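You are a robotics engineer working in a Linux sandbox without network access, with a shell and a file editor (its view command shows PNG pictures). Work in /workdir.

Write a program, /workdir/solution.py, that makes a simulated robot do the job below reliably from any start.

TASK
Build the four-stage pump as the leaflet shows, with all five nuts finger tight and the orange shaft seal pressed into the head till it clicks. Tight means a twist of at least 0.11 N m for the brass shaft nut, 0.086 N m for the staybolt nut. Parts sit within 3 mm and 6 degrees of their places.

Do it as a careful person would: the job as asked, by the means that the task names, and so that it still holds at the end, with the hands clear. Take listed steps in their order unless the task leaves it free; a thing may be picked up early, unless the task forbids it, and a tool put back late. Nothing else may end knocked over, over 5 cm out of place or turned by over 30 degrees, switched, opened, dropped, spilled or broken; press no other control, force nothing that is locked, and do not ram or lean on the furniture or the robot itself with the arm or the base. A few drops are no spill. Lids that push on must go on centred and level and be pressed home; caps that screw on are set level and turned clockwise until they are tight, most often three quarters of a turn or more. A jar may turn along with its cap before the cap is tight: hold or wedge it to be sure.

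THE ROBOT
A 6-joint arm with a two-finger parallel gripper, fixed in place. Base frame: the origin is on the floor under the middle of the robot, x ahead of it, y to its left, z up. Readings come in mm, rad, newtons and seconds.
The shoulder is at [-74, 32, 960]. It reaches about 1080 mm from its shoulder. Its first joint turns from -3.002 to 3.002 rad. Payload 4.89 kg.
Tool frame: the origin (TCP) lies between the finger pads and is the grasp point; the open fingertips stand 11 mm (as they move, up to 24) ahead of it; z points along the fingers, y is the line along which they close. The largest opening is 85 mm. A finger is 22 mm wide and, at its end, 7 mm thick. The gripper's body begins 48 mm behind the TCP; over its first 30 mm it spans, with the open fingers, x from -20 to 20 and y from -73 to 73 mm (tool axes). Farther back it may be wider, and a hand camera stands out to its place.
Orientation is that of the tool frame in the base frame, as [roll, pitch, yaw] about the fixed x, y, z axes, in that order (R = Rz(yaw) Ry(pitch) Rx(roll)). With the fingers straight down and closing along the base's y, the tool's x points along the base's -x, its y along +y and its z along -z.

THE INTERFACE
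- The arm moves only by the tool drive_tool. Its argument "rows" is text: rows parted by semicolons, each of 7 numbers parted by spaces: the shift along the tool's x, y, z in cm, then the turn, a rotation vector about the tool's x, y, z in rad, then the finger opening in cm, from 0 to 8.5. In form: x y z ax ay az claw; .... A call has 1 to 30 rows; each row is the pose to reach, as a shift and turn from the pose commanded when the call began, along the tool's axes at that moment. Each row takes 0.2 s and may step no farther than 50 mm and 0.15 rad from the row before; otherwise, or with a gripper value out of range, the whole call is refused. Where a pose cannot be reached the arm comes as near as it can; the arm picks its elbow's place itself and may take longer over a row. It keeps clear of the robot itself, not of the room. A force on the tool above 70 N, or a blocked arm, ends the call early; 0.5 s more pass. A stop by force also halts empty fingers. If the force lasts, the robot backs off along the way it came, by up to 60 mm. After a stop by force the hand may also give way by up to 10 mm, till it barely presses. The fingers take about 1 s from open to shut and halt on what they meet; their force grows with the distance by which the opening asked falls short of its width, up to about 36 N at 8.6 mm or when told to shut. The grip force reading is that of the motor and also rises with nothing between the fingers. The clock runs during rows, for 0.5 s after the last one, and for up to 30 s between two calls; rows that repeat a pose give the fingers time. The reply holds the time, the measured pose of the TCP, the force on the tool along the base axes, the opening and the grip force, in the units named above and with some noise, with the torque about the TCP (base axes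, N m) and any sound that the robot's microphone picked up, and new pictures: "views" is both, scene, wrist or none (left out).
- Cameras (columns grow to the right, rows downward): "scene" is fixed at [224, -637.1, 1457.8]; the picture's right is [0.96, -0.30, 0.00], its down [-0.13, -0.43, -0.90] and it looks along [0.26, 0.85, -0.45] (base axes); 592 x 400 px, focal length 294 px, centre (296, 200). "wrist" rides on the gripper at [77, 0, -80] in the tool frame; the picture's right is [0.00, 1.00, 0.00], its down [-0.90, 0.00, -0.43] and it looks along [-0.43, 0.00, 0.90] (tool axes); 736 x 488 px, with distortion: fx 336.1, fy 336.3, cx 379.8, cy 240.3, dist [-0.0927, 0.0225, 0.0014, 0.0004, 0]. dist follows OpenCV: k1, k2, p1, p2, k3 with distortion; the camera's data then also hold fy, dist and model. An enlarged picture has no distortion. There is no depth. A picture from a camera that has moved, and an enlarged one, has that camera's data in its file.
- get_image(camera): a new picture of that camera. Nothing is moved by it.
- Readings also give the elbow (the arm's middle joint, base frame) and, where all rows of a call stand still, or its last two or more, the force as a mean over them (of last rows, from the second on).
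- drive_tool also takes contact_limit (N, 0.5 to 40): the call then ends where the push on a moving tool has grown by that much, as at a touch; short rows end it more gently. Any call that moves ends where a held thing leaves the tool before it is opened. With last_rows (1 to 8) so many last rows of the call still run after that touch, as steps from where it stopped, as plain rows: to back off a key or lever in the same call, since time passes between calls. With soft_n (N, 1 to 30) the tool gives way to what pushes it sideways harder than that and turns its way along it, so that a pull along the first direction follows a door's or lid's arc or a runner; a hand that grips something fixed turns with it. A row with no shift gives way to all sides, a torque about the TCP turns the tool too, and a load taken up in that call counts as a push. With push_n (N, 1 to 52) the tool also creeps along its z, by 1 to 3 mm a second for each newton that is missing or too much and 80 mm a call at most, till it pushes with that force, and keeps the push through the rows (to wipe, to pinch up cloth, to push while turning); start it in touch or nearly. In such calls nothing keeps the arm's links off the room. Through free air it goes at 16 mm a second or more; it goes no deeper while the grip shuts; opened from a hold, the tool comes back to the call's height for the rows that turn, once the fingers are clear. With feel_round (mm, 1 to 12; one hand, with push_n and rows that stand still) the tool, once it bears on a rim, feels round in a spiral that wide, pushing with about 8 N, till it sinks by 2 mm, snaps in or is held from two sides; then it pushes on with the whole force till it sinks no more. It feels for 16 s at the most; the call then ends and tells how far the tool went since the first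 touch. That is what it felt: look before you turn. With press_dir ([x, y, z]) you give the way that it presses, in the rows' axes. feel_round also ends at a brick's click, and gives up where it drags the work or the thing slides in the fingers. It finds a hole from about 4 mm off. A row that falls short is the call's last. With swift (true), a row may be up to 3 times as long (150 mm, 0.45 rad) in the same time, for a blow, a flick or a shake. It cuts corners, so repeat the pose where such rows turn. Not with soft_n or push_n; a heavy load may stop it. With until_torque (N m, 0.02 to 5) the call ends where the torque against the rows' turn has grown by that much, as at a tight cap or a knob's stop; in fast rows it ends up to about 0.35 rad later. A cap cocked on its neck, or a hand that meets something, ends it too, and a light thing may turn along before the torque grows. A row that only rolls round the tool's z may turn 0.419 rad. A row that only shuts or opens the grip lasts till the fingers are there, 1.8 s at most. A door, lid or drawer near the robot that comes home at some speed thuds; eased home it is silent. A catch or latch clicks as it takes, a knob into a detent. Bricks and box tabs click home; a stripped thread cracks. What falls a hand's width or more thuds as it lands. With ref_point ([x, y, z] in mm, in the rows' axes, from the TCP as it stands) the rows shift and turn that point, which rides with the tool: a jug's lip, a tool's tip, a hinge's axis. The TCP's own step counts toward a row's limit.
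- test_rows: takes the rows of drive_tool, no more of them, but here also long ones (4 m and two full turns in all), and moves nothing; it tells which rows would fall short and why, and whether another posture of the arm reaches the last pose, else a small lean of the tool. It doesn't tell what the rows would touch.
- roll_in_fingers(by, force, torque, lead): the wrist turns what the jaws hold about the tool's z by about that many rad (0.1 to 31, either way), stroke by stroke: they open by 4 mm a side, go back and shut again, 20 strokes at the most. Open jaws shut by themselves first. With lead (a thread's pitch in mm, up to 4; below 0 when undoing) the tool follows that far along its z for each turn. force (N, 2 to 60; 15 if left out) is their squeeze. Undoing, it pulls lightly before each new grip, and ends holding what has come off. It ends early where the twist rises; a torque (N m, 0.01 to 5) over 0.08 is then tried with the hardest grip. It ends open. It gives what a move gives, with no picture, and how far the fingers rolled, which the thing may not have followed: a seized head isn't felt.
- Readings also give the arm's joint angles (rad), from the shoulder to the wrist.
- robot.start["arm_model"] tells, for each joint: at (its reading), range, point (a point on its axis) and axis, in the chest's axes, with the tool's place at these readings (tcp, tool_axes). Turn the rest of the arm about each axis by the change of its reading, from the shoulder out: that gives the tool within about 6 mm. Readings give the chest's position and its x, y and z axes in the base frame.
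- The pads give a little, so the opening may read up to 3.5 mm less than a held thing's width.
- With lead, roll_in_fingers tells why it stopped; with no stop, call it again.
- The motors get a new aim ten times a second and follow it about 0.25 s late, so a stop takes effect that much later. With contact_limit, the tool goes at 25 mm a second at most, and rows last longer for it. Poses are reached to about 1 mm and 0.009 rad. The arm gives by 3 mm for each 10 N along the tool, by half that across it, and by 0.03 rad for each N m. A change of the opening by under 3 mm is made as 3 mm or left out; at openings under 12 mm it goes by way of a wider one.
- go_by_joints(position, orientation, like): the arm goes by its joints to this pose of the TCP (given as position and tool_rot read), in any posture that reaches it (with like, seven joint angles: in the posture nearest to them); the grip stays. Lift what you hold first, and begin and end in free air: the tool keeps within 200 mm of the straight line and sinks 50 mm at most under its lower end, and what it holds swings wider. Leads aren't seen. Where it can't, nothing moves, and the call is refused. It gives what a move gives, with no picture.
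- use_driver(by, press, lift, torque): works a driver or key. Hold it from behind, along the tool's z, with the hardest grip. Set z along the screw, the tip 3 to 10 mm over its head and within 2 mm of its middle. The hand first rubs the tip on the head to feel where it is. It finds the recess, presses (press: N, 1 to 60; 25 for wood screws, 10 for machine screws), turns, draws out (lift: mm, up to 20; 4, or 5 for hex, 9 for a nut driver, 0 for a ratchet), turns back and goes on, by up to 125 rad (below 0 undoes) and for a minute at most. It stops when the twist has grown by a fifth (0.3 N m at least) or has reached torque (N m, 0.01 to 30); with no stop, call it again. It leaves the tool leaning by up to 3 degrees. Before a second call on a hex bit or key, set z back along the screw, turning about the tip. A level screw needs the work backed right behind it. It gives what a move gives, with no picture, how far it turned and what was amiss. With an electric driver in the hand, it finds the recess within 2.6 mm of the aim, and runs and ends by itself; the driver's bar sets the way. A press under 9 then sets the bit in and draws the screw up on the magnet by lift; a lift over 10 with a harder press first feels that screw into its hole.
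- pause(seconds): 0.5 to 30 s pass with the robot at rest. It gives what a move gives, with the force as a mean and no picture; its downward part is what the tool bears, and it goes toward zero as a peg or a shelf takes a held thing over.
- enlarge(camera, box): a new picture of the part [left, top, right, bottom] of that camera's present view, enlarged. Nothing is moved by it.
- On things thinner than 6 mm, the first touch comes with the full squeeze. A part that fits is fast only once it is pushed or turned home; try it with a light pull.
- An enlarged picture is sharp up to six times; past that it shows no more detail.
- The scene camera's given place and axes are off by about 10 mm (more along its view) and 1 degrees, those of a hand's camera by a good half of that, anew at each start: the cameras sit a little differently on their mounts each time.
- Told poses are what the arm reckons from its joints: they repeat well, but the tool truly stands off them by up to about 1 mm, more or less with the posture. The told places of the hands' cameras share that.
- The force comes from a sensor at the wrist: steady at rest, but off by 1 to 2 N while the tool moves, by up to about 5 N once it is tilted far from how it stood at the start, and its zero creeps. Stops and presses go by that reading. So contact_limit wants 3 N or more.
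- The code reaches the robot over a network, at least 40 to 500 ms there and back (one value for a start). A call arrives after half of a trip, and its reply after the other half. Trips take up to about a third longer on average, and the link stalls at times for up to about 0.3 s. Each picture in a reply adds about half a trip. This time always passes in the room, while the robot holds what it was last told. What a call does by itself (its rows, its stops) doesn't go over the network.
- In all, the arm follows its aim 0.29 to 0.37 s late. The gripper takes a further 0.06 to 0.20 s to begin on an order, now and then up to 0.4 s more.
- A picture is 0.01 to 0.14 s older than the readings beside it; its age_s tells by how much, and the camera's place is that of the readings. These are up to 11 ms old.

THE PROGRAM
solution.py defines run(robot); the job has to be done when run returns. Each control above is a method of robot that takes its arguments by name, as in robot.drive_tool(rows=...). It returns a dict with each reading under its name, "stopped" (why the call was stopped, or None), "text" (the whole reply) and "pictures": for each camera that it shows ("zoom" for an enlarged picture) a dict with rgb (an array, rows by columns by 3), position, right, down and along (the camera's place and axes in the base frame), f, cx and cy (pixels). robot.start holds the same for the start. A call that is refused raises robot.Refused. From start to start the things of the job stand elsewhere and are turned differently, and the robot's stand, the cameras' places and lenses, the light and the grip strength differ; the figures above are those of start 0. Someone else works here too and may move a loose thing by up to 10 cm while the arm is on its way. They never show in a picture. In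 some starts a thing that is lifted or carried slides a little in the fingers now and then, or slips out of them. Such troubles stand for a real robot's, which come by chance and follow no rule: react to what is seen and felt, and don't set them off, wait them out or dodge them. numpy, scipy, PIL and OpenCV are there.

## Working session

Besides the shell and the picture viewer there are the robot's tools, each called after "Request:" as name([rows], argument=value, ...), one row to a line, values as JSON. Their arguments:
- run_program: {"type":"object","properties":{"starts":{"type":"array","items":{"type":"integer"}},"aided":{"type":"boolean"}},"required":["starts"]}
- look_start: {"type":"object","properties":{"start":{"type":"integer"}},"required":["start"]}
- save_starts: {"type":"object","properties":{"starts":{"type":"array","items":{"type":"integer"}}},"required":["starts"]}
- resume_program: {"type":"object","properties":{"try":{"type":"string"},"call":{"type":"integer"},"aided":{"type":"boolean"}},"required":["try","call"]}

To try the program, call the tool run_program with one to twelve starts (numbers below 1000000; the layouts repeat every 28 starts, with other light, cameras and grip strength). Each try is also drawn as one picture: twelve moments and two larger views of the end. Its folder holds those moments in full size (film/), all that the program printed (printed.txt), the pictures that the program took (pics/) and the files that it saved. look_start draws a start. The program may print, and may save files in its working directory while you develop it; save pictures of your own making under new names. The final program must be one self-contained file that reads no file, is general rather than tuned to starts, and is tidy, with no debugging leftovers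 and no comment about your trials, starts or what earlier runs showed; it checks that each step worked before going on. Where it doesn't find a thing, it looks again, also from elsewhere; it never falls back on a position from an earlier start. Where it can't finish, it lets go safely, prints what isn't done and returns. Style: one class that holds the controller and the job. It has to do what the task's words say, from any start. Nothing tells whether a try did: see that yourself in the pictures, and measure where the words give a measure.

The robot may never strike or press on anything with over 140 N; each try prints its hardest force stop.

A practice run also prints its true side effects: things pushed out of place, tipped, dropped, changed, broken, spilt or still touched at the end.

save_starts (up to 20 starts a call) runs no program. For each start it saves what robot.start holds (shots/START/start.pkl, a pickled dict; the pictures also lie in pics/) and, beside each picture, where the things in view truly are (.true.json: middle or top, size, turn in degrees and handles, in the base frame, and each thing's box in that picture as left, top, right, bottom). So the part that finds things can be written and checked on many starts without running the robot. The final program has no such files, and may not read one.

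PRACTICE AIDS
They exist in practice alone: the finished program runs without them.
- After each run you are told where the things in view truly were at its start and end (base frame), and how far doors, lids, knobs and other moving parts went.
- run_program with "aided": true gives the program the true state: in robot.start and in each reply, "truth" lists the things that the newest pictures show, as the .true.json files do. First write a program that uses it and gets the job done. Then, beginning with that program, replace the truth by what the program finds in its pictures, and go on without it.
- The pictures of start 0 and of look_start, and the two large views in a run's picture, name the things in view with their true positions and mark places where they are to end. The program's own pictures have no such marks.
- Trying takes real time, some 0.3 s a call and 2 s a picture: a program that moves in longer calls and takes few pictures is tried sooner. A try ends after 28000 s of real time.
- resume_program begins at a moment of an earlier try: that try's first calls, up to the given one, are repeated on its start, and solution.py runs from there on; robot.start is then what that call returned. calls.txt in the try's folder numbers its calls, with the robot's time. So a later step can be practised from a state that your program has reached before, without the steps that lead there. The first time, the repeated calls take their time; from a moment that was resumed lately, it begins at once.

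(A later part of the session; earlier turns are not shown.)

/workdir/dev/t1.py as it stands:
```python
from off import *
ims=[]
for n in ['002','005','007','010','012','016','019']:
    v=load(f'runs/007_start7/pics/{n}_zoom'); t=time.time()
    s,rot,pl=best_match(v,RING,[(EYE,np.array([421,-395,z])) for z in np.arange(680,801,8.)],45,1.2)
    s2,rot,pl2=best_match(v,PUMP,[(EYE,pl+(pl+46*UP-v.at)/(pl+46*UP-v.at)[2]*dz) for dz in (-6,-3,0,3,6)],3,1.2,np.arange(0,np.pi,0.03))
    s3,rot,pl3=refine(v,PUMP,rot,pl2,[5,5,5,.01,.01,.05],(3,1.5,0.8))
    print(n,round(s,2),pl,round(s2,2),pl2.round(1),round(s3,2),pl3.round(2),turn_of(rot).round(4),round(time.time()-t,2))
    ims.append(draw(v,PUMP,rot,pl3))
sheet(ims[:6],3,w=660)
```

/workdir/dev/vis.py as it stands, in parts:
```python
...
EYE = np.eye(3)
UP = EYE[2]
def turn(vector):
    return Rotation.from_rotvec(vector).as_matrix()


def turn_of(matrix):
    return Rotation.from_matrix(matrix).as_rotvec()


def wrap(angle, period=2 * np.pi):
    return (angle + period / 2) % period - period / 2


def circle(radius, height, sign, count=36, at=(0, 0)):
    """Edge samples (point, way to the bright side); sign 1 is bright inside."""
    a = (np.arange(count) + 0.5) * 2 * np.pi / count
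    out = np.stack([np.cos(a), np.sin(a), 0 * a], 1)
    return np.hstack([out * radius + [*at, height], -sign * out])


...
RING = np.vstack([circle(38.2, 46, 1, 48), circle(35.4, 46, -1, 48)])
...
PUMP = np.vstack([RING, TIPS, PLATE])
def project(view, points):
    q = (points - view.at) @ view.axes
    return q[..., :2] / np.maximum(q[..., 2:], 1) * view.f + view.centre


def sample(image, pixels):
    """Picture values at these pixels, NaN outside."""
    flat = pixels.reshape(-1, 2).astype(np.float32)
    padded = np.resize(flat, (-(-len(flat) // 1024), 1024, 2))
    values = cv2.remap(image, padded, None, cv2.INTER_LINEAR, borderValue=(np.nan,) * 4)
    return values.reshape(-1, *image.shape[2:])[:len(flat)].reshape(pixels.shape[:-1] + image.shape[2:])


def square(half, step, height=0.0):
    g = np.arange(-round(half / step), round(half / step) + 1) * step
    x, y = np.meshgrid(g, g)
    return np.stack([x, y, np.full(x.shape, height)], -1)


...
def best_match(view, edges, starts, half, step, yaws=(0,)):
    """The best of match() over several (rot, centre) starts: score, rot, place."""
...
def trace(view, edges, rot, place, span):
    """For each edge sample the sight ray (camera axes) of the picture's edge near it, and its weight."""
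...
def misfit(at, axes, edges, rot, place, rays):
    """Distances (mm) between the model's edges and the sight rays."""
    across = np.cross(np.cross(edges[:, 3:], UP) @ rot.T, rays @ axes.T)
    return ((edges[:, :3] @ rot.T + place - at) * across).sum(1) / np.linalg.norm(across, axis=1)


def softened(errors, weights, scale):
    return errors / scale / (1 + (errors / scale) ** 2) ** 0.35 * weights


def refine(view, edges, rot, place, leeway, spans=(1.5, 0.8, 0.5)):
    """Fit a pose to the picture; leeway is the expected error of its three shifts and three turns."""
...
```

View /workdir/out/a.jpg

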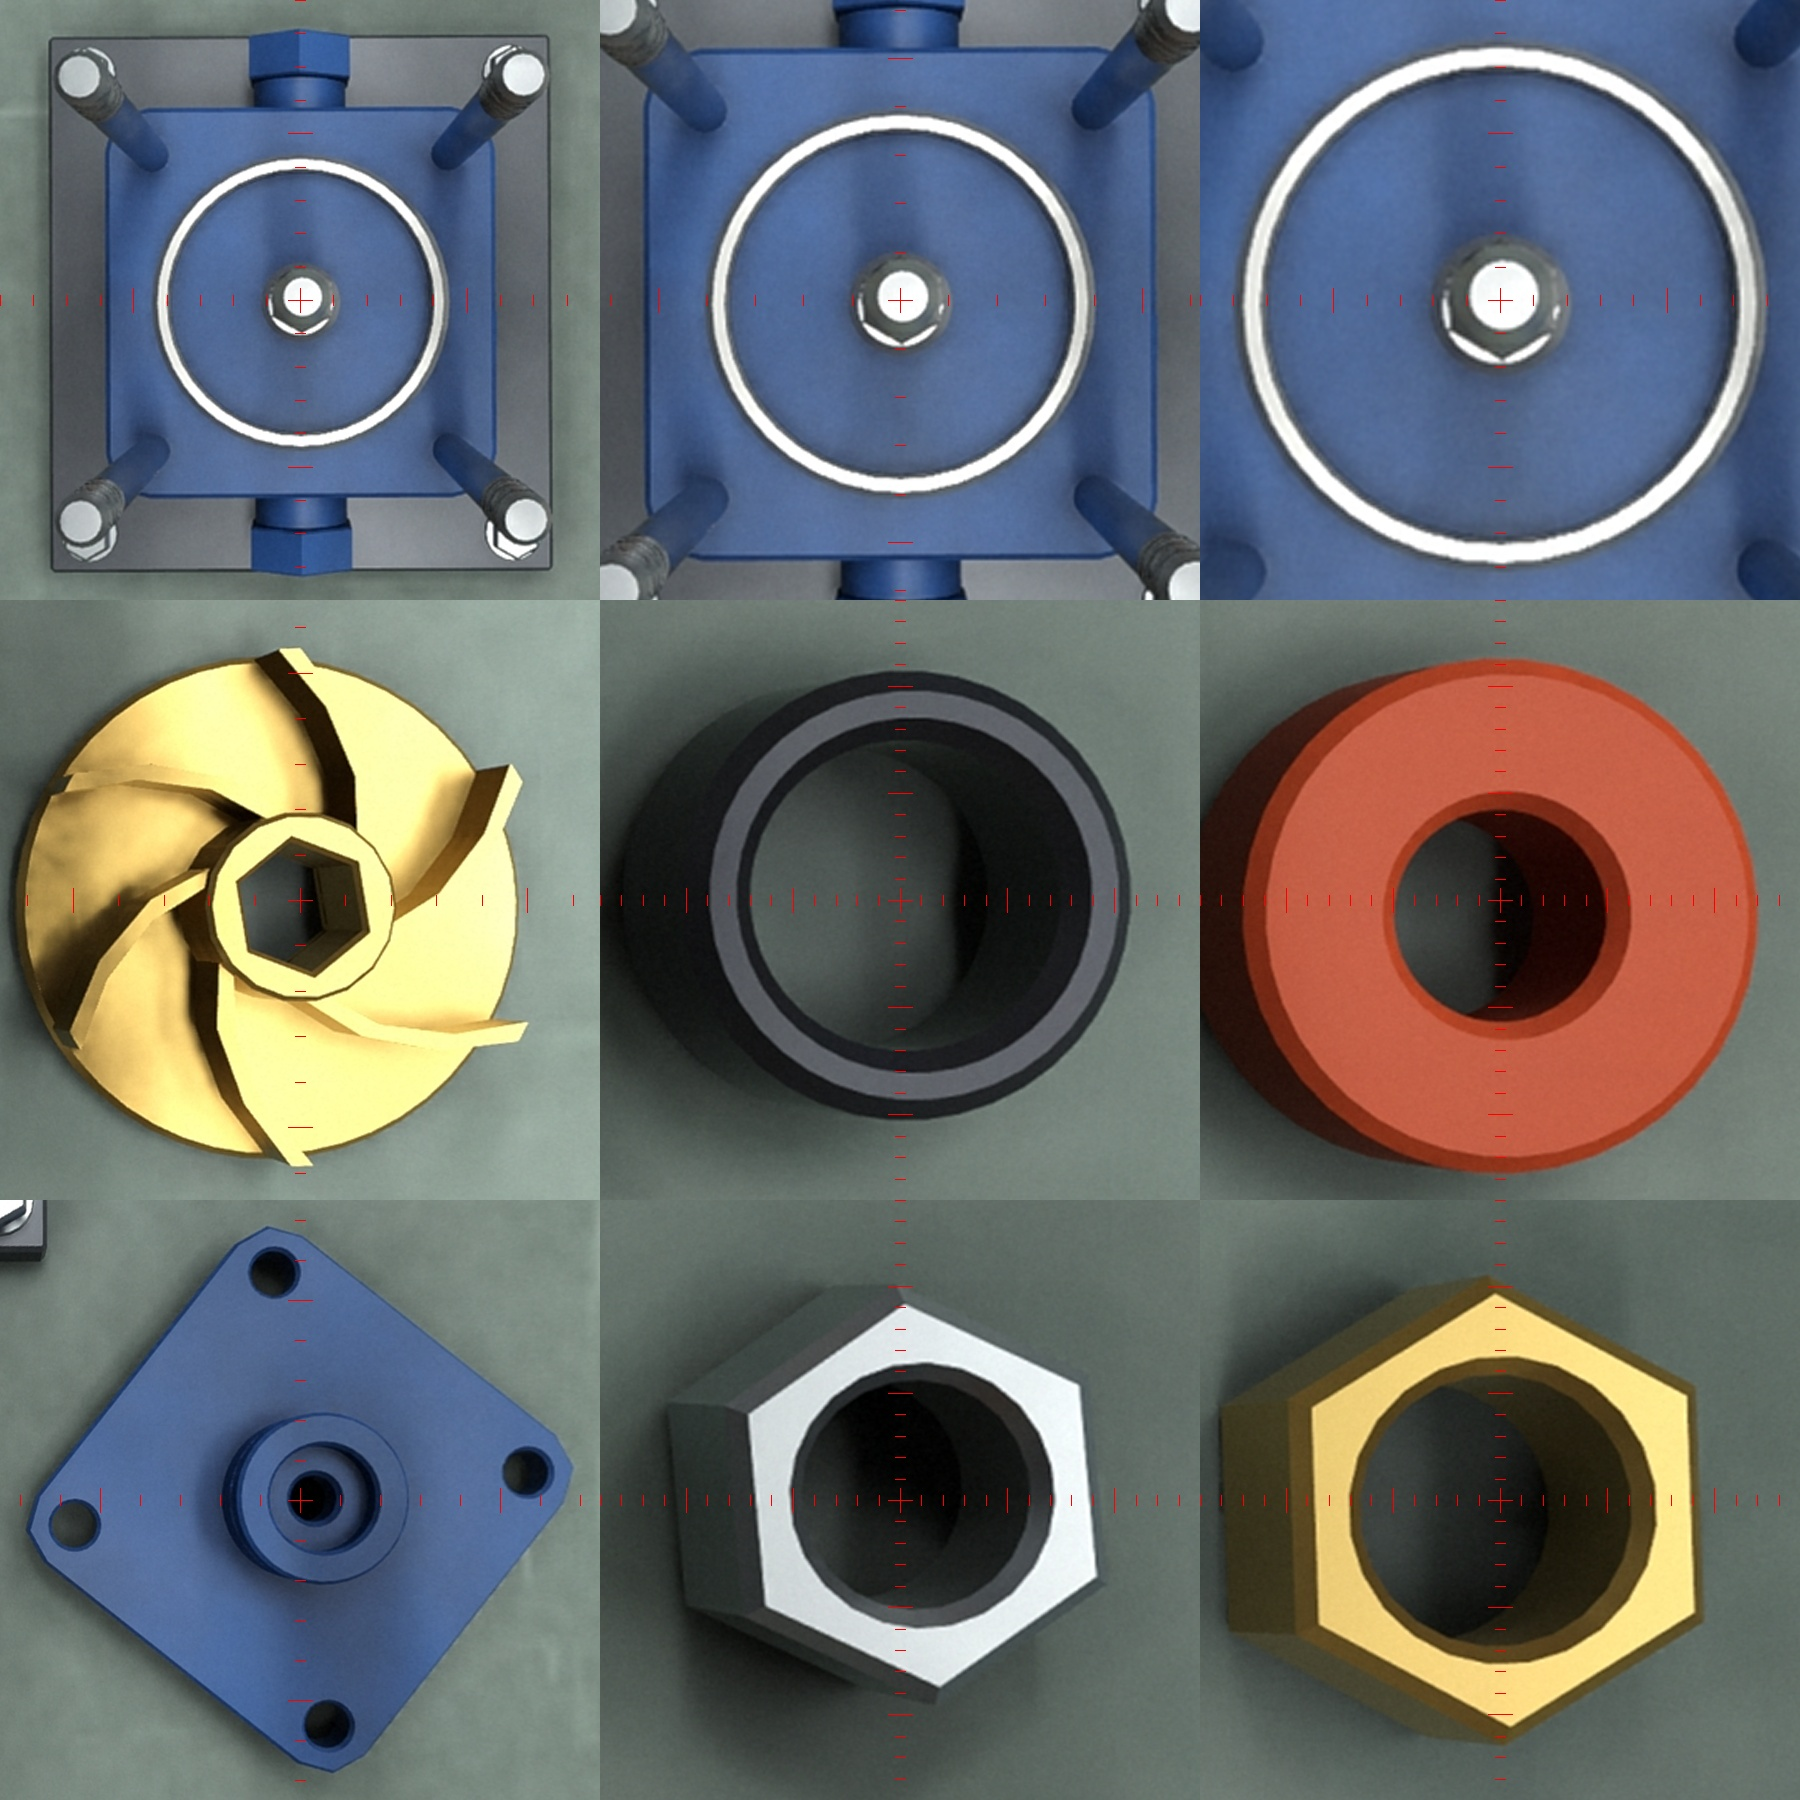

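```bash
cd /workdir && python3 dev/t1.py
```

```text
002 0.91 [ 416.2 -399.8  744. ] 0.74 [ 415.9 -399.8  741. ] 0.84 [ 417.54 -400.34  739.53] [-0.0114 -0.0024  1.5766] 3.53
005 0.86 [ 417.4 -398.6  736. ] 0.69 [ 415.5 -399.3  739. ] 0.69 [ 417.   -399.07  739.2 ] [ 0.0012 -0.011   0.005 ] 2.61
007 0.92 [ 415. -401.  744.] 0.76 [ 415.1 -399.2  738. ] 0.7 [ 415.38 -398.99  739.28] [ 0.0066 -0.0072  0.0045] 2.68
010 0.87 [ 416.2 -401.   744. ] 0.74 [ 417.5 -401.1  738. ] 0.69 [ 417.57 -401.64  739.54] [-0.009  -0.0042  0.006 ] 2.94
012 0.92 [ 416.2 -401.   744. ] 0.78 [ 416.2 -400.7  741. ] 0.84 [ 416.32 -402.13  739.33] [-0.0041  0.0073  1.5763] 2.98
016 0.99 [ 416.2 -399.8  744. ] 0.78 [ 416.2 -399.8  741. ] 0.9 [ 416.84 -399.95  739.25] [-0.008  -0.0044  1.5766] 2.47
019 0.92 [ 416.2 -398.6  744. ] 0.68 [ 416.2 -398.9  741. ] 0.7 [ 416.07 -401.01  739.09] [-6.9000e-03  1.2000e-03  1.5796e+00] 2.57
```

```bash
cd /workdir && cat > dev/job0.py <<'E'


BENCH_GUESS = 740.0
CAMERA_AT = np.array([77.0, 0.0, -80.0])


def upright(yaw, lean=0.0):
    """Tool pointing down, its camera on the side opposite to yaw; lean tips the fingers toward yaw."""
    return turn(UP * yaw) @ np.diag([-1.0, 1.0, -1.0]) @ turn([0, -lean, 0])


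def yaw_of(rot):
    return np.arctan2(-rot[0, 1], rot[1, 1])


def fingertip(opening):
    """How far the fingertips stand ahead of the TCP."""
    return np.sqrt(57.15 ** 2 - (opening / 2 - 5.2) ** 2) - 32.2


def ring_mean(image, inner, outer, step):
    distance = np.linalg.norm(square(outer, step), axis=-1)
    kernel = ((distance >= inner) & (distance <= outer)).astype(np.float32)
    return cv2.filter2D(image, -1, kernel / kernel.sum())


def spot_pump(view, height):
    """The place that looks most like a bright ring on a blue block, and its score."""
    places = square(650, 2) + [*(view.at + 500 * view.axes[:, 2])[:2], height]
    rgb = np.nan_to_num(sample(view.rgb, project(view, places + 46 * UP)))
    blue = np.clip(((rgb[..., 2] - rgb[..., 0]) / (rgb.sum(-1) + 30) - 0.06) / 0.08, 0, 1)
    red = np.log(rgb[..., 0] + 20)
    ridge = np.tanh(np.maximum(cv2.GaussianBlur(red, (0, 0), 0.6) - cv2.medianBlur(red, 5), 0) / 0.15)
    scores = (ring_mean(blue, 14, 31, 2) * ring_mean(blue, 42, 50, 2)
              * (ring_mean(ridge, 35, 38.6, 2) - ring_mean(ridge, 24, 32, 2)))
    i = np.unravel_index(scores.argmax(), scores.shape)
    return scores[i], places[i]


class PumpBuilder:
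    def __init__(self, robot):
        self.robot = robot
        start = robot.start
        self.read(start)
        self.aim = self.position, self.rot
        self.opening = min(start["gripper_width"], 85.0)
        self.shoulder = np.array(start["chest position"]) + start["arm_model"]["point"][0]
        lens = start["pictures"]["wrist"]
        self.lens = Record(f=lens["f"], centre=np.array([lens["cx"], lens["cy"]]), size=lens["rgb"].shape[1::-1],
                           axes=self.rot.T @ np.array([lens["right"], lens["down"], lens["along"]]).T)
        self.mount_error = np.zeros(6)

    def read(self, reply):
        self.reply = reply
        self.position = np.array(reply["position"], float)
        self.rot = Rotation.from_euler("xyz", reply["tool_rot"]).as_matrix()
        return reply

    def polar(self, point):
        x, y = point[:2] - self.shoulder[:2]
        return np.hypot(x, y), np.arctan2(y, x)

    def at_polar(self, radius, azimuth, height):
        return np.array([*self.shoulder[:2] + radius * np.array([np.cos(azimuth), np.sin(azimuth)]), height])

    def rows(self, poses):
        place, rot = self.aim
        return ";".join(" ".join(f"{v:.5f}" for v in [*(p - place) @ rot / 10, *turn_of(rot.T @ r), self.opening / 10])
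                        for p, r in poses)

    def drive(self, waypoints, step=45.0, rest=1, **options):
        """Go through the poses in straight legs; False if the robot stopped on the way."""
        poses, (place, rot) = [], self.aim
        for p, r in waypoints:
            swing = turn_of(rot.T @ r)
            count = int(max(np.linalg.norm(p - place) / step, np.linalg.norm(swing) / 0.135)) + 1
            poses += [(place + (p - place) * k / count, rot @ turn(swing * k / count)) for k in range(1, count + 1)]
            place, rot = p, r
        for first in range(0, len(poses), 20):
            batch = poses[first:first + 20]
            place, rot = batch[-1]
            reply = self.read(self.robot.drive_tool(rows=self.rows(batch + batch[-1:] * rest), **options))
            if reply["stopped"] or np.linalg.norm(place - self.position) > 8:
                self.aim = self.position, self.rot
                return False
            self.aim = (place + self.position) / 2, turn(0.3 * turn_of(self.rot @ rot.T)) @ rot
        return True

    def arc(self, goal, rot):
        """Poses from here to the goal, swung round the robot's column with the wrist kept unwound."""
        (radius, azimuth), (new_radius, new_azimuth) = self.polar(self.position), self.polar(goal)
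        joints = self.reply["joint angles"]
        wound = joints[0] - joints[-1]
        yaw, new_yaw = wound + wrap(yaw_of(self.rot) - wound), new_azimuth + wrap(yaw_of(rot) - new_azimuth)
        tilt, new_tilt = turn_of(upright(yaw).T @ self.rot), turn_of(upright(new_yaw).T @ rot)
        count = int(max(np.linalg.norm(goal - self.position) / 36, abs(new_yaw - yaw) / 0.12)) + 1
        mixed = np.linspace([radius, azimuth, self.position[2], yaw, *tilt],
                            [new_radius, new_azimuth, goal[2], new_yaw, *new_tilt], count + 1)
        return [(self.at_polar(*m[:3]), upright(m[3]) @ turn(m[4:])) for m in mixed]

    def camera(self, at, axes):
        return at + axes @ self.mount_error[:3], axes @ turn(self.mount_error[3:])

    def look(self, points=None):
        """A picture of the hand camera, enlarged to hold these points."""
        size = np.array(self.lens.size)
        low, high = np.zeros(2), size
        if points is not None:
            at, axes = self.camera(self.position + self.rot @ CAMERA_AT, self.rot @ self.lens.axes)
            pixels = project(Record(at=at, axes=axes, f=self.lens.f, centre=self.lens.centre), points)
            extent = size * np.clip((np.ptp(pixels, axis=0) / size).max(), 1 / 6, 1)
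            low = np.clip((pixels.min(0) + pixels.max(0) - extent) / 2, 0, size - extent)
            high = low + extent
        picture = self.robot.enlarge(camera="wrist", box=[int(v) for v in (*low, *high)])["pictures"]["zoom"]
        told = np.array(picture["position"], float), np.array([picture[k] for k in ("right", "down", "along")]).T
        at, axes = self.camera(*told)
        return Record(rgb=picture["rgb"].astype(np.float32), told=told, at=at, axes=axes, f=picture["f"],
                      centre=np.array([picture["cx"], picture["cy"]]))

    def find_pump(self):
        radius, azimuth = self.polar(self.position)
        for swing in (0, 0.6, -0.6, 1.2, -1.2):
            self.drive(self.arc(self.at_polar(radius, azimuth + swing, BENCH_GUESS + 400), upright(azimuth + swing))[1:])
            view = self.look()
            score, place = max((spot_pump(view, BENCH_GUESS + rise) for rise in (-40, -20, 0, 20, 40)), key=lambda s: s[0])
            print('spot', swing, score, place)
            if score > 0.12 and self.measure_pump(place):
                return
        raise RuntimeError("the pump base was not found")

    def look_at_pump(self, place, margin):
        return self.look(np.vstack([circle(85 + margin, 8, 1), circle(62 + margin, 153, 1)])[:, :3] + place)

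    def measure_pump(self, place):
        azimuth = self.polar(place)[1]
        self.drive(self.arc(place + 330 * UP, upright(azimuth))[1:])
        view = self.look_at_pump(place, 45)
        _, _, place = best_match(view, RING, [(EYE, place + rise * UP) for rise in range(-48, 49, 8)], 60, 1.2)
        sight = place + 46 * UP - view.at
        starts = [(EYE, place + sight / sight[2] * rise) for rise in (-8, -4, 0, 4, 8)]
        _, rot, place = best_match(view, PUMP, starts, 3, 1.2, np.arange(0, np.pi / 2, 0.03))
        score, rot, place = max((refine(view, PUMP, rot @ turn(UP * quarter), place, [5, 5, 5, .01, .01, .05], (3, 1.5, 0.8))
                                 for quarter in (0, np.pi / 2)), key=lambda fit: fit[0])
        self.pump = place
        self.yaw = azimuth + wrap(yaw_of(rot) + np.pi / 2 - azimuth, np.pi)
        print('measure', score, place, self.yaw - azimuth)
        return score > 0.5

    def pump_rot(self):
        return turn(UP * (self.yaw - np.pi / 2))

    def calibrate(self):
        """Fit the camera's true place on the hand and the pump's pose to pictures from several sides."""
        azimuth = self.polar(self.pump)[1]
        views = []
        for yaw, lean in [(azimuth + 1.0, 0), (azimuth + 2.0, 0), (azimuth + 1.2, 0.3), (azimuth, -0.45),
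                          (azimuth - 1.2, 0.3), (azimuth - 2.2, 0), (azimuth - 1.1, 0), (self.yaw, 0)]:
            rot = upright(yaw, lean)
            self.drive(self.arc(self.pump + 150 * UP - 95 * rot[:, 2], rot)[1:], rest=2)
            view = self.look_at_pump(self.pump, 10)
            _, rot, place = best_match(view, PUMP, [(self.pump_rot(), self.pump + rise * UP) for rise in (-3, 0, 3)], 16, 1.0)
            score, rot, place = refine(view, PUMP, rot, place, [3, 3, 3, .01, .01, .01], (3, 1.5, 0.8))
            if score > 0.4:
                views.append((view.told, *trace(view, PUMP, rot, place, 0.8)))
                self.adjust(views)
            print('cal', round(score, 2), place.round(1), self.pump.round(2), round(self.yaw, 4), (self.mount_error * [1, 1, 1, 1e3, 1e3, 1e3]).round(2))
        if len(views) < 5:
            raise RuntimeError("the camera could not be calibrated")

    def adjust(self, views):
        def errors(x):
            self.mount_error, self.pump, self.yaw = x[:6], x[6:9], x[9]
            return np.concatenate([softened(misfit(*self.camera(*told), PUMP, self.pump_rot(), self.pump, rays), weights, 0.5) * 0.3
                                   for told, rays, weights in views] + [x[:3] / 5, x[3:6] / 0.01])

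        errors(least_squares(errors, np.r_[self.mount_error, self.pump, self.yaw], x_scale="jac").x)
E
cat > dev/col1.py <<'E'

import pickle
class Dev(PumpBuilder):
    log=None
    def look(self, points=None, tag=''):
        v=super().look(points)
        if self.log is None: self.log=[]; self.things={}
        self.log.append(dict(tag=tag or self.tag,told=v.told,f=v.f,centre=v.centre,png=cv2.imencode('.png',v.rgb.astype(np.uint8))[1],he=self.mount_error.copy(),p=self.position,R=self.rot,w=self.reply['gripper_width'],truth=self.reply.get('truth')))
        return v
    def note(self,d):
        t=d.get('truth') or []
        if isinstance(t,dict): t=t.get('things',[])
        for x in t: self.things[(x['name'],tuple(x['centre']))]=x
def run(robot):
    j=Dev(robot); j.tag='find'
    try:
        j.find_pump(); j.note(robot.start); j.tag='cal'; j.calibrate()
        r,az=j.polar(j.pump)
        j.look(circle(18,110,1)[:,:3]+j.pump,'hex')
        robot.enlarge(camera='scene',box=[0,0,592,400])
        for s in (0,-1,1):
            u=j.pump_rot()[:,0]; t=j.pump+u*s*300
            r,a=j.polar(t); 
            j.drive(j.arc(j.at_polar(np.clip(r-120,380,780),a,1100),upright(a))[1:],rest=2)
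            j.look(None,'wide'); j.note(robot.get_image(camera='wrist'))
            for dr in (-110,110):
                for ds in (-110,110):
                    c=t+turn(UP*a)@[dr,ds,0]
                    j.look(np.array([[x,y,0] for x in (-135,135) for y in (-135,135)])@turn(UP*a).T+c,'tile')
        print(len(j.things), str(robot.start.get('truth'))[:200])
        done={}
        for (name,c),x in j.things.items():
            c=np.array(c); r,a=j.polar(c)
            if not 380<r<870 or done.get(name,0)>=(3 if 'staybolt' in name else 2 if 'sleeve' in name else 1): continue
            others=[np.linalg.norm(c[:2]-np.array(k[1])[:2]) for k in j.things if 'jacket' in k[0] and k[0]!=name]
            low=np.linalg.norm(c[:2]-j.pump[:2])>200 and min(others+[999])>170
            done[name]=done.get(name,0)+1
            top=x['foot_top_z'][1]
            j.drive([(np.r_[j.position[:2],960],j.rot)]); j.drive(j.arc(np.r_[c[:2],960],upright(a))[1:])
            j.drive([(np.r_[c[:2],top+50 if low else 925],upright(a))],rest=2)
            h=max(x['size'][:2])*0.5*(1.3 if 'head' in name else 1)+20
            j.look(circle(h,0,1)[:,:3]+[c[0],c[1],top],'close:'+name); j.log[-1]['thing']=x
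    finally:
        pickle.dump(dict(log=j.log,things=j.things,he=j.mount_error,pump=j.pump,yaw=j.yaw),open('log.pkl','wb'))
E
cat dev/vis.py dev/job0.py dev/col1.py > solution.py; python3 -c "import solution"
```

```text
(no output)
```

Request:
run_program(starts=[0,8], aided=true)

```text
start 0: the program ran to its end; ended at 100 s after 75 calls; force stops 0; side effects: none; picture: runs/016_start0/film.png
truly, at the start (base frame, mm): stage chamber middle [346.0, 728.0, 753.0], turned 143.0 degrees; stage impeller middle [879.0, 433.0, 746.0], turned -80.0 degrees; spacer sleeve middle [275.0, 799.0, 745.0], turned 145.0 degrees; stage chamber middle [539.0, 805.0, 753.0], turned 57.0 degrees; stage impeller middle [793.0, 496.0, 746.0], turned -73.0 degrees; spacer sleeve middle [299.0, 537.0, 745.0], turned 77.0 degrees; stage chamber middle [138.0, 725.0, 753.0], turned 52.0 degrees; stage impeller middle [440.0, 461.0, 746.0], turned 36.0 degrees; spacer sleeve middle [231.0, 891.0, 745.0], turned 140.0 degrees; stage chamber middle [63.0, 870.0, 753.0], turned -169.0 degrees; stage impeller middle [547.0, 427.0, 746.0], turned -161.0 degrees; outer jacket middle [393.0, 950.0, 786.0], turned 44.0 degrees; pump head middle [687.0, 632.0, 752.0], turned 104.0 degrees; brass shaft nut middle [287.0, 958.0, 745.0], turned 174.0 degrees; orange shaft seal middle [484.0, 736.0, 745.0], turned 68.0 degrees; staybolt nut middle [606.0, 539.0, 745.0], turned -163.0 degrees
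truly, at the end (base frame, mm): stage chamber middle [346.0, 728.0, 753.0], turned 143.0 degrees; stage impeller middle [879.0, 433.0, 746.0], turned -80.0 degrees; spacer sleeve middle [275.0, 799.0, 745.0], turned 145.0 degrees; stage chamber middle [539.0, 805.0, 753.0], turned 57.0 degrees; stage impeller middle [793.0, 496.0, 746.0], turned -73.0 degrees; spacer sleeve middle [299.0, 537.0, 745.0], turned 77.0 degrees; stage chamber middle [138.0, 725.0, 753.0], turned 52.0 degrees; stage impeller middle [440.0, 461.0, 746.0], turned 36.0 degrees; stage chamber middle [63.0, 870.0, 753.0], turned -169.0 degrees; stage impeller middle [547.0, 427.0, 746.0], turned -161.0 degrees; outer jacket middle [393.0, 950.0, 786.0], turned 44.0 degrees; pump head middle [687.0, 632.0, 752.0], turned 104.0 degrees; staybolt nut middle [606.0, 539.0, 745.0], turned -163.0 degrees; staybolt nut middle [686.0, 452.0, 745.0], turned -73.0 degrees; staybolt nut middle [509.0, 510.0, 745.0], turned -118.0 degrees; staybolt nut middle [554.0, 281.0, 745.0], turned -87.0 degrees
spot 0 0.49431866 [472.05 613.4  740.  ]
measure 0.8309830412403518 [469.24123392 613.15370358 745.46554683] -0.19056954896158373
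cal 0.82 [468.5 612.4 744.9] [468.87 612.76 744.91] 0.788 [-0.    0.    0.   -0.48 -1.15 -0.55]
cal 0.76 [468.7 611.5 745. ] [469.87 611.87 744.99] 0.788 [-0.54 -1.24 -0.59 -1.1  -1.24 -0.41]
cal 0.74 [470.5 611.1 744.5] [469.86 611.86 741.07] 0.7868 [-0.46 -2.73  2.84 -0.58 -1.72  0.89]
cal 0.8 [469.8 611.8 741.5] [469.85 611.9  741.04] 0.7864 [-0.46 -2.89  2.93 -1.14 -1.87  1.24]
cal 0.69 [469.8 611.5 741.5] [469.85 611.76 741.03] 0.7842 [-0.25 -3.03  2.97 -1.26 -2.66  3.04]
cal 0.77 [470.3 611.9 741.1] [469.95 611.79 741.09] 0.7836 [-0.19 -2.98  2.89 -1.14 -3.28  3.47]
cal 0.83 [469.8 611.7 741.4] [469.92 611.79 741.09] 0.7837 [-0.21 -2.91  2.94 -0.96 -3.15  3.35]
cal 0.83 [469.8 611.8 741.4] [469.91 611.8  741.11] 0.7837 [-0.24 -2.9   2.95 -0.92 -3.07  3.33]
19 [{'name': 'stage chamber', 'centre': [346.0, 728.0, 753.0], 'size': [76.0, 76.0, 25.0], 'yaw': 143.0, 'tilt': 0, 'foot_top_z': [740.0, 765.0]}, {'name': 'stage impeller', 'centre': [879.0, 433.0, 746.

start 8: the program ran to its end; ended at 124 s after 77 calls; force stops 0; side effects: none; picture: runs/016_start8/film.png
truly, at the start (base frame, mm): stage chamber middle [415.0, 724.0, 753.0], turned -130.0 degrees; stage impeller middle [640.0, 651.0, 746.0], turned 67.0 degrees; spacer sleeve middle [193.0, 732.0, 745.0], turned 123.0 degrees; stage chamber middle [503.0, 793.0, 753.0], turned 76.0 degrees; stage impeller middle [624.0, 230.0, 746.0], turned 63.0 degrees; spacer sleeve middle [484.0, 362.0, 745.0], turned 82.0 degrees; stage chamber middle [354.0, 465.0, 753.0], turned -85.0 degrees; stage impeller middle [671.0, 311.0, 746.0], turned 143.0 degrees; spacer sleeve middle [195.0, 798.0, 745.0], turned -86.0 degrees; stage chamber middle [148.0, 659.0, 753.0], turned -9.0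 degrees; stage impeller middle [557.0, 383.0, 746.0], turned -149.0 degrees; outer jacket middle [351.0, 981.0, 786.0], turned -23.0 degrees; pump head middle [692.0, 523.0, 752.0], turned -31.0 degrees; brass shaft nut middle [271.0, 597.0, 745.0], turned -143.0 degrees; orange shaft seal middle [399.0, 359.0, 745.0], turned -166.0 degrees; staybolt nut middle [590.0, 585.0, 745.0], turned -175.0 degrees
truly, at the end (base frame, mm): stage chamber middle [415.0, 724.0, 753.0], turned -130.0 degrees; stage impeller middle [640.0, 651.0, 746.0], turned 67.0 degrees; spacer sleeve middle [193.0, 732.0, 745.0], turned 123.0 degrees; stage chamber middle [503.0, 793.0, 753.0], turned 76.0 degrees; stage impeller middle [624.0, 230.0, 746.0], turned 63.0 degrees; stage chamber middle [354.0, 465.0, 753.0], turned -85.0 degrees; stage impeller middle [671.0, 311.0, 746.0], turned 143.0 degrees; spacer sleeve middle [195.0, 798.0, 745.0], turned -86.0 degrees; stage chamber middle [148.0, 659.0, 753.0], turned -9.0 degrees; stage impeller middle [557.0, 383.0, 746.0], turned -149.0 degrees; outer jacket middle [351.0, 981.0, 786.0], turned -23.0 degrees; pump head middle [696.0, 467.0, 752.0], turned -30.0 degrees; brass shaft nut middle [271.0, 597.0, 745.0], turned -143.0 degrees; orange shaft seal middle [399.0, 359.0, 745.0], turned -166.0 degrees; staybolt nut middle [590.0, 585.0, 745.0], turned -175.0 degrees; staybolt nut middle [662.0, 403.0, 745.0], turned -138.0 degrees
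spot 0 0.06804644 [1346.65  229.05  760.  ]
spot 0.6 0.56349796 [458.   537.55 740.  ]
measure 0.8380403914436184 [463.63398261 535.71491558 744.36157024] -0.13122499563647594
cal 0.83 [470.8 534.6 744. ] [469.73 537.   744.65] 0.8016 [-0.    0.    0.   -8.08  0.58  0.23]
cal 0.78 [473.9 539.2 744.6] [469.85 541.73 744.71] 0.8009 [-1.9   3.61  1.71 -9.58  1.07  1.21]
cal 0.75 [471.4 541.3 744.8] [469.94 541.59 741.21] 0.7869 [-0.7   2.19  4.8  -9.15 -5.11 13.98]
cal 0.87 [469.5 541.5 740.9] [469.93 541.61 741.03] 0.7847 [ -0.42   1.7    4.79 -10.8   -6.48  15.61]
cal 0.71 [470.2 541.6 740.8] [469.99 541.6  741.16] 0.7842 [ -0.45   1.71   4.61 -10.87  -6.52  15.66]
cal 0.8 [470.1 541.7 740.9] [470.04 541.6  741.15] 0.784 [ -0.53   1.57   4.54 -11.4   -6.47  16.05]
cal 0.83 [469.9 541.6 741.1] [470.02 541.59 741.11] 0.784 [ -0.46   1.46   4.55 -11.74  -6.59  15.95]
cal 0.8 [470.  541.4 741.5] [470.03 541.57 741.11] 0.7838 [ -0.39   1.48   4.59 -11.67  -6.83  16.01]
17 [{'name': 'stage chamber', 'centre': [415.0, 724.0, 753.0], 'size': [76.0, 76.0, 25.0], 'yaw': -130.0, 'tilt': 0, 'foot_top_z': [740.0, 765.0]}, {'name': 'stage impeller', 'centre': [640.0, 651.0, 746
```

Request:
run_program(starts=[2,4,5,7,9,12,16,19,20,21,22,24], aided=true)

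```text
start 2: the program ran to its end; ended at 110 s after 80 calls; force stops 0; side effects: none; picture: runs/017_start2/film.png
truly, at the start (base frame, mm): stage chamber middle [111.0, 777.0, 753.0], turned -36.0 degrees; stage impeller middle [733.0, 141.0, 746.0], turned -37.0 degrees; spacer sleeve middle [385.0, 759.0, 745.0], turned -119.0 degrees; stage chamber middle [354.0, 857.0, 753.0], turned -7.0 degrees; stage impeller middle [347.0, 660.0, 746.0], turned 17.0 degrees; spacer sleeve middle [185.0, 668.0, 745.0], turned -166.0 degrees; stage chamber middle [332.0, 489.0, 753.0], turned -61.0 degrees; stage impeller middle [670.0, 518.0, 746.0], turned -125.0 degrees; spacer sleeve middle [180.0, 739.0, 745.0], turned -102.0 degrees; stage chamber middle [248.0, 605.0, 753.0], turned -172.0 degrees; stage impeller middle [553.0, 299.0, 746.0], turned -154.0 degrees; outer jacket middle [217.0, 935.0, 786.0], turned 109.0 degrees; pump head middle [857.0, 481.0, 752.0], turned 116.0 degrees; brass shaft nut middle [271.0, 733.0, 745.0], turned 42.0 degrees; orange shaft seal middle [617.0, 472.0, 745.0], turned -40.0 degrees; staybolt nut middle [672.0, 359.0, 745.0], turned -51.0 degrees
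truly, at the end (base frame, mm): stage impeller middle [733.0, 141.0, 746.0], turned -37.0 degrees; stage chamber middle [354.0, 857.0, 753.0], turned -7.0 degrees; stage impeller middle [347.0, 660.0, 746.0], turned 17.0 degrees; stage chamber middle [332.0, 489.0, 753.0], turned -61.0 degrees; stage impeller middle [670.0, 518.0, 746.0], turned -125.0 degrees; stage chamber middle [248.0, 605.0, 753.0], turned -172.0 degrees; stage impeller middle [553.0, 299.0, 746.0], turned -154.0 degrees; pump head middle [857.0, 481.0, 752.0], turned 116.0 degrees; orange shaft seal middle [617.0, 472.0, 745.0], turned -40.0 degrees; staybolt nut middle [672.0, 359.0, 745.0], turned -51.0 degrees; staybolt nut middle [754.0, 450.0, 745.0], turned -118.0 degrees; leaflet middle [723.0, 803.0, 873.0], turned -38.0 degrees; jacket seals carton middle [1181.0, 488.0, 765.0], turned -51.0 degrees
spot 0 0.5579697 [475.4 544.1 740. ]
measure 0.8136121052625299 [472.44224026 544.7816969  744.59028718] -0.14136206723856226
cal 0.79 [468.5 545.4 744. ] [468.97 545.55 744.03] 0.7778 [-0.    0.   -0.   -0.04 -1.26 -0.6 ]
cal 0.73 [465.7 542.5 744. ] [470.12 540.92 744.02] 0.7778 [ 0.33 -4.42 -2.09 -0.56 -0.66 -0.47]
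cal 0.75 [470.3 540.1 743.3] [470.07 540.94 740.5 ] 0.7814 [ 0.15 -5.83  0.89 -0.57  0.53 -4.04]
cal 0.84 [469.7 541.  740.8] [470.03 541.07 740.49] 0.7791 [ 0.21 -5.94  0.92 -1.31 -0.25 -2.29]
cal 0.63 [470.6 541.4 740.9] [470.29 541.06 741.08] 0.7797 [ 0.05 -5.82  0.33 -1.36 -0.28 -2.7 ]
cal 0.73 [470.3 541.1 741.1] [470.27 541.04 741.04] 0.7797 [ 0.15 -5.92  0.33 -1.62 -0.59 -2.82]
cal 0.81 [470.1 541.2 741.5] [470.26 541.05 741.05] 0.7798 [ 0.23 -5.93  0.39 -1.65 -0.8  -3.03]
cal 0.81 [470.  541.2 741.1] [470.23 541.06 741.04] 0.7799 [ 0.22 -5.92  0.39 -1.63 -0.84 -3.22]
19 [{'name': 'stage chamber', 'centre': [111.0, 777.0, 753.0], 'size': [76.0, 76.0, 25.0], 'yaw': -36.0, 'tilt': 0, 'foot_top_z': [740.0, 765.0]}, {'name': 'stage impeller', 'centre': [733.0, 141.0, 746.

start 4: the program ran to its end; ended at 107 s after 83 calls; force stops 0; side effects: none; picture: runs/017_start4/film.png
truly, at the start (base frame, mm): stage chamber middle [613.0, 449.0, 753.0], turned 80.0 degrees; stage impeller middle [744.0, 209.0, 746.0], turned -91.0 degrees; spacer sleeve middle [495.0, 412.0, 745.0], turned -122.0 degrees; stage chamber middle [240.0, 560.0, 753.0], turned 44.0 degrees; stage impeller middle [454.0, 342.0, 746.0], turned -31.0 degrees; spacer sleeve middle [322.0, 503.0, 745.0], turned -136.0 degrees; stage chamber middle [116.0, 762.0, 753.0], turned -119.0 degrees; stage impeller middle [538.0, 264.0, 746.0], turned -179.0 degrees; spacer sleeve middle [529.0, 757.0, 745.0], turned -165.0 degrees; stage chamber middle [264.0, 737.0, 753.0], turned 12.0 degrees; stage impeller middle [362.0, 440.0, 746.0], turned -8.0 degrees; outer jacket middle [346.0, 629.0, 786.0], turned -104.0 degrees; pump head middle [645.0, 622.0, 752.0], turned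 150.0 degrees; orange shaft seal middle [769.0, 502.0, 745.0], turned -48.0 degrees; staybolt nut middle [757.0, 432.0, 745.0], turned 4.0 degrees; staybolt nut middle [665.0, 250.0, 745.0], turned -16.0 degrees
truly, at the end (base frame, mm): stage chamber middle [670.0, 429.0, 753.0], turned 79.0 degrees; stage impeller middle [744.0, 209.0, 746.0], turned -91.0 degrees; stage chamber middle [240.0, 560.0, 753.0], turned 44.0 degrees; stage impeller middle [454.0, 342.0, 746.0], turned -31.0 degrees; stage chamber middle [116.0, 762.0, 753.0], turned -119.0 degrees; stage impeller middle [538.0, 264.0, 746.0], turned -179.0 degrees; stage chamber middle [264.0, 737.0, 753.0], turned 12.0 degrees; stage impeller middle [362.0, 440.0, 746.0], turned -8.0 degrees; outer jacket middle [346.0, 629.0, 786.0], turned -104.0 degrees; pump head middle [645.0, 622.0, 752.0], turned 150.0 degrees; orange shaft seal middle [769.0, 502.0, 745.0], turned -48.0 degrees; staybolt nut middle [757.0, 432.0, 745.0], turned 4.0 degrees; staybolt nut middle [695.0, 489.0, 745.0], turned 88.0 degrees; staybolt nut middle [718.0, 530.0, 745.0], turned -145.0 degrees; leaflet middle [807.0, 749.0, 873.0], turned -50.0 degrees
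spot 0 0.41811246 [465.95 531.95 760.  ]
measure 0.7918040650044729 [470.07132132 542.65561153 750.36625919] -0.1267040519293996
cal 0.82 [469.3 541.5 749.3] [469.35 540.34 748.93] 0.7918 [-0.    0.    0.    3.53  1.    0.48]
cal 0.75 [470.7 539.7 749.3] [470.61 541.14 749.04] 0.7914 [-1.46  0.24  0.11  3.23  0.96  0.95]
cal 0.74 [472.2 539.4 748.3] [470.65 541.1  740.64] 0.7855 [-0.93 -3.16  7.49  3.91 -1.82  6.55]
cal 0.83 [470.4 541.4 741.2] [470.64 541.27 740.51] 0.7829 [-0.92 -3.23  7.74  3.63 -2.71  8.55]
cal 0.68 [470.8 541.3 740.8] [470.71 541.24 740.69] 0.7826 [-0.9  -3.21  7.59  3.63 -2.89  8.49]
cal 0.76 [471.  540.9 740.9] [470.75 541.14 740.65] 0.782 [-0.8  -3.31  7.55  3.64 -3.36  8.95]
cal 0.81 [470.6 541.3 740.8] [470.73 541.18 740.67] 0.7821 [-0.78 -3.22  7.58  3.85 -3.44  8.71]
cal 0.78 [470.7 541.1 741.1] [470.73 541.18 740.7 ] 0.7821 [-0.79 -3.19  7.62  3.96 -3.42  8.74]
18 [{'name': 'stage chamber', 'centre': [613.0, 449.0, 753.0], 'size': [76.0, 76.0, 25.0], 'yaw': 80.0, 'tilt': 0, 'foot_top_z': [740.0, 765.0]}, {'name': 'stage impeller', 'centre': [744.0, 209.0, 746.0

start 5: the program ran to its end; ended at 108 s after 75 calls; force stops 0; side effects: none; picture: runs/017_start5/film.png
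truly, at the start (base frame, mm): stage chamber middle [383.0, 485.0, 753.0], turned 89.0 degrees; stage impeller middle [496.0, 366.0, 746.0], turned 52.0 degrees; spacer sleeve middle [421.0, 716.0, 745.0], turned 179.0 degrees; stage chamber middle [523.0, 815.0, 753.0], turned -133.0 degrees; stage impeller middle [998.0, 247.0, 746.0], turned 53.0 degrees; spacer sleeve middle [384.0, 752.0, 745.0], turned -108.0 degrees; stage chamber middle [476.0, 662.0, 753.0], turned 134.0 degrees; stage impeller middle [903.0, 340.0, 746.0], turned -130.0 degrees; spacer sleeve middle [333.0, 660.0, 745.0], turned 35.0 degrees; stage chamber middle [663.0, 653.0, 753.0], turned -167.0 degrees; stage impeller middle [692.0, 456.0, 746.0], turned 133.0 degrees; outer jacket middle [344.0, 852.0, 786.0], turned -103.0 degrees; pump head middle [832.0, 476.0, 752.0], turned 64.0 degrees; staybolt nut middle [864.0, 246.0, 745.0], turned -165.0 degrees; staybolt nut middle [714.0, 560.0, 745.0], turned 152.0 degrees; staybolt nut middle [729.0, 297.0, 745.0], turned 71.0 degrees
truly, at the end (base frame, mm): stage chamber middle [383.0, 485.0, 753.0], turned 89.0 degrees; stage impeller middle [496.0, 366.0, 746.0], turned 52.0 degrees; stage chamber middle [523.0, 815.0, 753.0], turned -133.0 degrees; stage impeller middle [998.0, 247.0, 746.0], turned 53.0 degrees; stage chamber middle [476.0, 662.0, 753.0], turned 134.0 degrees; stage impeller middle [903.0, 340.0, 746.0], turned -130.0 degrees; stage chamber middle [663.0, 653.0, 753.0], turned -167.0 degrees; stage impeller middle [692.0, 456.0, 746.0], turned 133.0 degrees; pump head middle [832.0, 476.0, 752.0], turned 64.0 degrees; orange shaft seal middle [862.0, 180.0, 745.0], turned -88.0 degrees; staybolt nut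 middle [864.0, 246.0, 745.0], turned -165.0 degrees; staybolt nut middle [729.0, 297.0, 745.0], turned 71.0 degrees
spot 0 0.35282183 [565.   507.95 740.  ]
measure 0.8205392338515355 [576.51245209 510.00862087 736.29664927] -0.007200652613141401
cal 0.83 [572.6 509.7 736.2] [573.07 509.83 736.09] 0.7827 [-0.    0.    0.   -0.07 -1.36 -0.64]
cal 0.79 [570.8 506.2 735.7] [575.35 505.9  735.93] 0.7821 [-1.56 -3.93 -1.87 -0.07 -0.98  0.01]
cal 0.67 [574.8 507.5 735.8] [575.41 505.9  740.99] 0.7807 [-1.27 -1.93 -6.56 -0.57 -2.12  0.91]
cal 0.86 [575.3 505.7 741.1] [575.41 505.91 740.9 ] 0.7815 [-1.36 -2.22 -6.57 -1.52 -1.75  0.48]
cal 0.64 [575.6 506.  740.4] [575.42 505.96 740.87] 0.7822 [-1.46 -2.16 -6.62 -1.48 -1.37 -0.38]
cal 0.71 [575.5 506.  741. ] [575.44 505.95 740.87] 0.782 [-1.43 -2.21 -6.63 -1.62 -1.49 -0.32]
cal 0.8 [575.3 505.9 741.3] [575.42 505.94 740.87] 0.7818 [-1.43 -2.22 -6.57 -1.6  -1.46 -0.24]
cal 0.81 [575.6 506.1 741.1] [575.44 505.95 740.91] 0.7818 [-1.41 -2.24 -6.61 -1.63 -1.53 -0.23]
19 [{'name': 'stage chamber', 'centre': [383.0, 485.0, 753.0], 'size': [76.0, 76.0, 25.0], 'yaw': 89.0, 'tilt': 0, 'foot_top_z': [740.0, 765.0]}, {'name': 'stage impeller', 'centre': [496.0, 366.0, 746.0

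start 7: the program ran to its end; ended at 126 s after 75 calls; force stops 0; side effects: none; picture: runs/017_start7/film.png
truly, at the start (base frame, mm): stage chamber middle [618.0, -370.0, 753.0], turned 173.0 degrees; stage impeller middle [279.0, -326.0, 746.0], turned 159.0 degrees; spacer sleeve middle [303.0, -494.0, 745.0], turned 157.0 degrees; stage chamber middle [548.0, -112.0, 753.0], turned -109.0 degrees; stage impeller middle [387.0, -551.0, 746.0], turned -43.0 degrees; spacer sleeve middle [279.0, -120.0, 745.0], turned 2.0 degrees; stage chamber middle [502.0, -241.0, 753.0], turned 13.0 degrees; stage impeller middle [296.0, -231.0, 746.0], turned 151.0 degrees; spacer sleeve middle [533.0, -328.0, 745.0], turned -99.0 degrees; stage chamber middle [370.0, -118.0, 753.0], turned -72.0 degrees; stage impeller middle [487.0, -696.0, 746.0], turned -16.0 degrees; outer jacket middle [475.0, 10.0, 786.0], turned 173.0 degrees; pump head middle [553.0, -543.0, 752.0], turned 52.0 degrees; brass shaft nut middle [610.0, 54.0, 745.0], turned -88.0 degrees; orange shaft seal middle [256.0, -486.0, 745.0], turned -177.0 degrees; staybolt nut middle [524.0, -796.0, 745.0], turned 35.0 degrees
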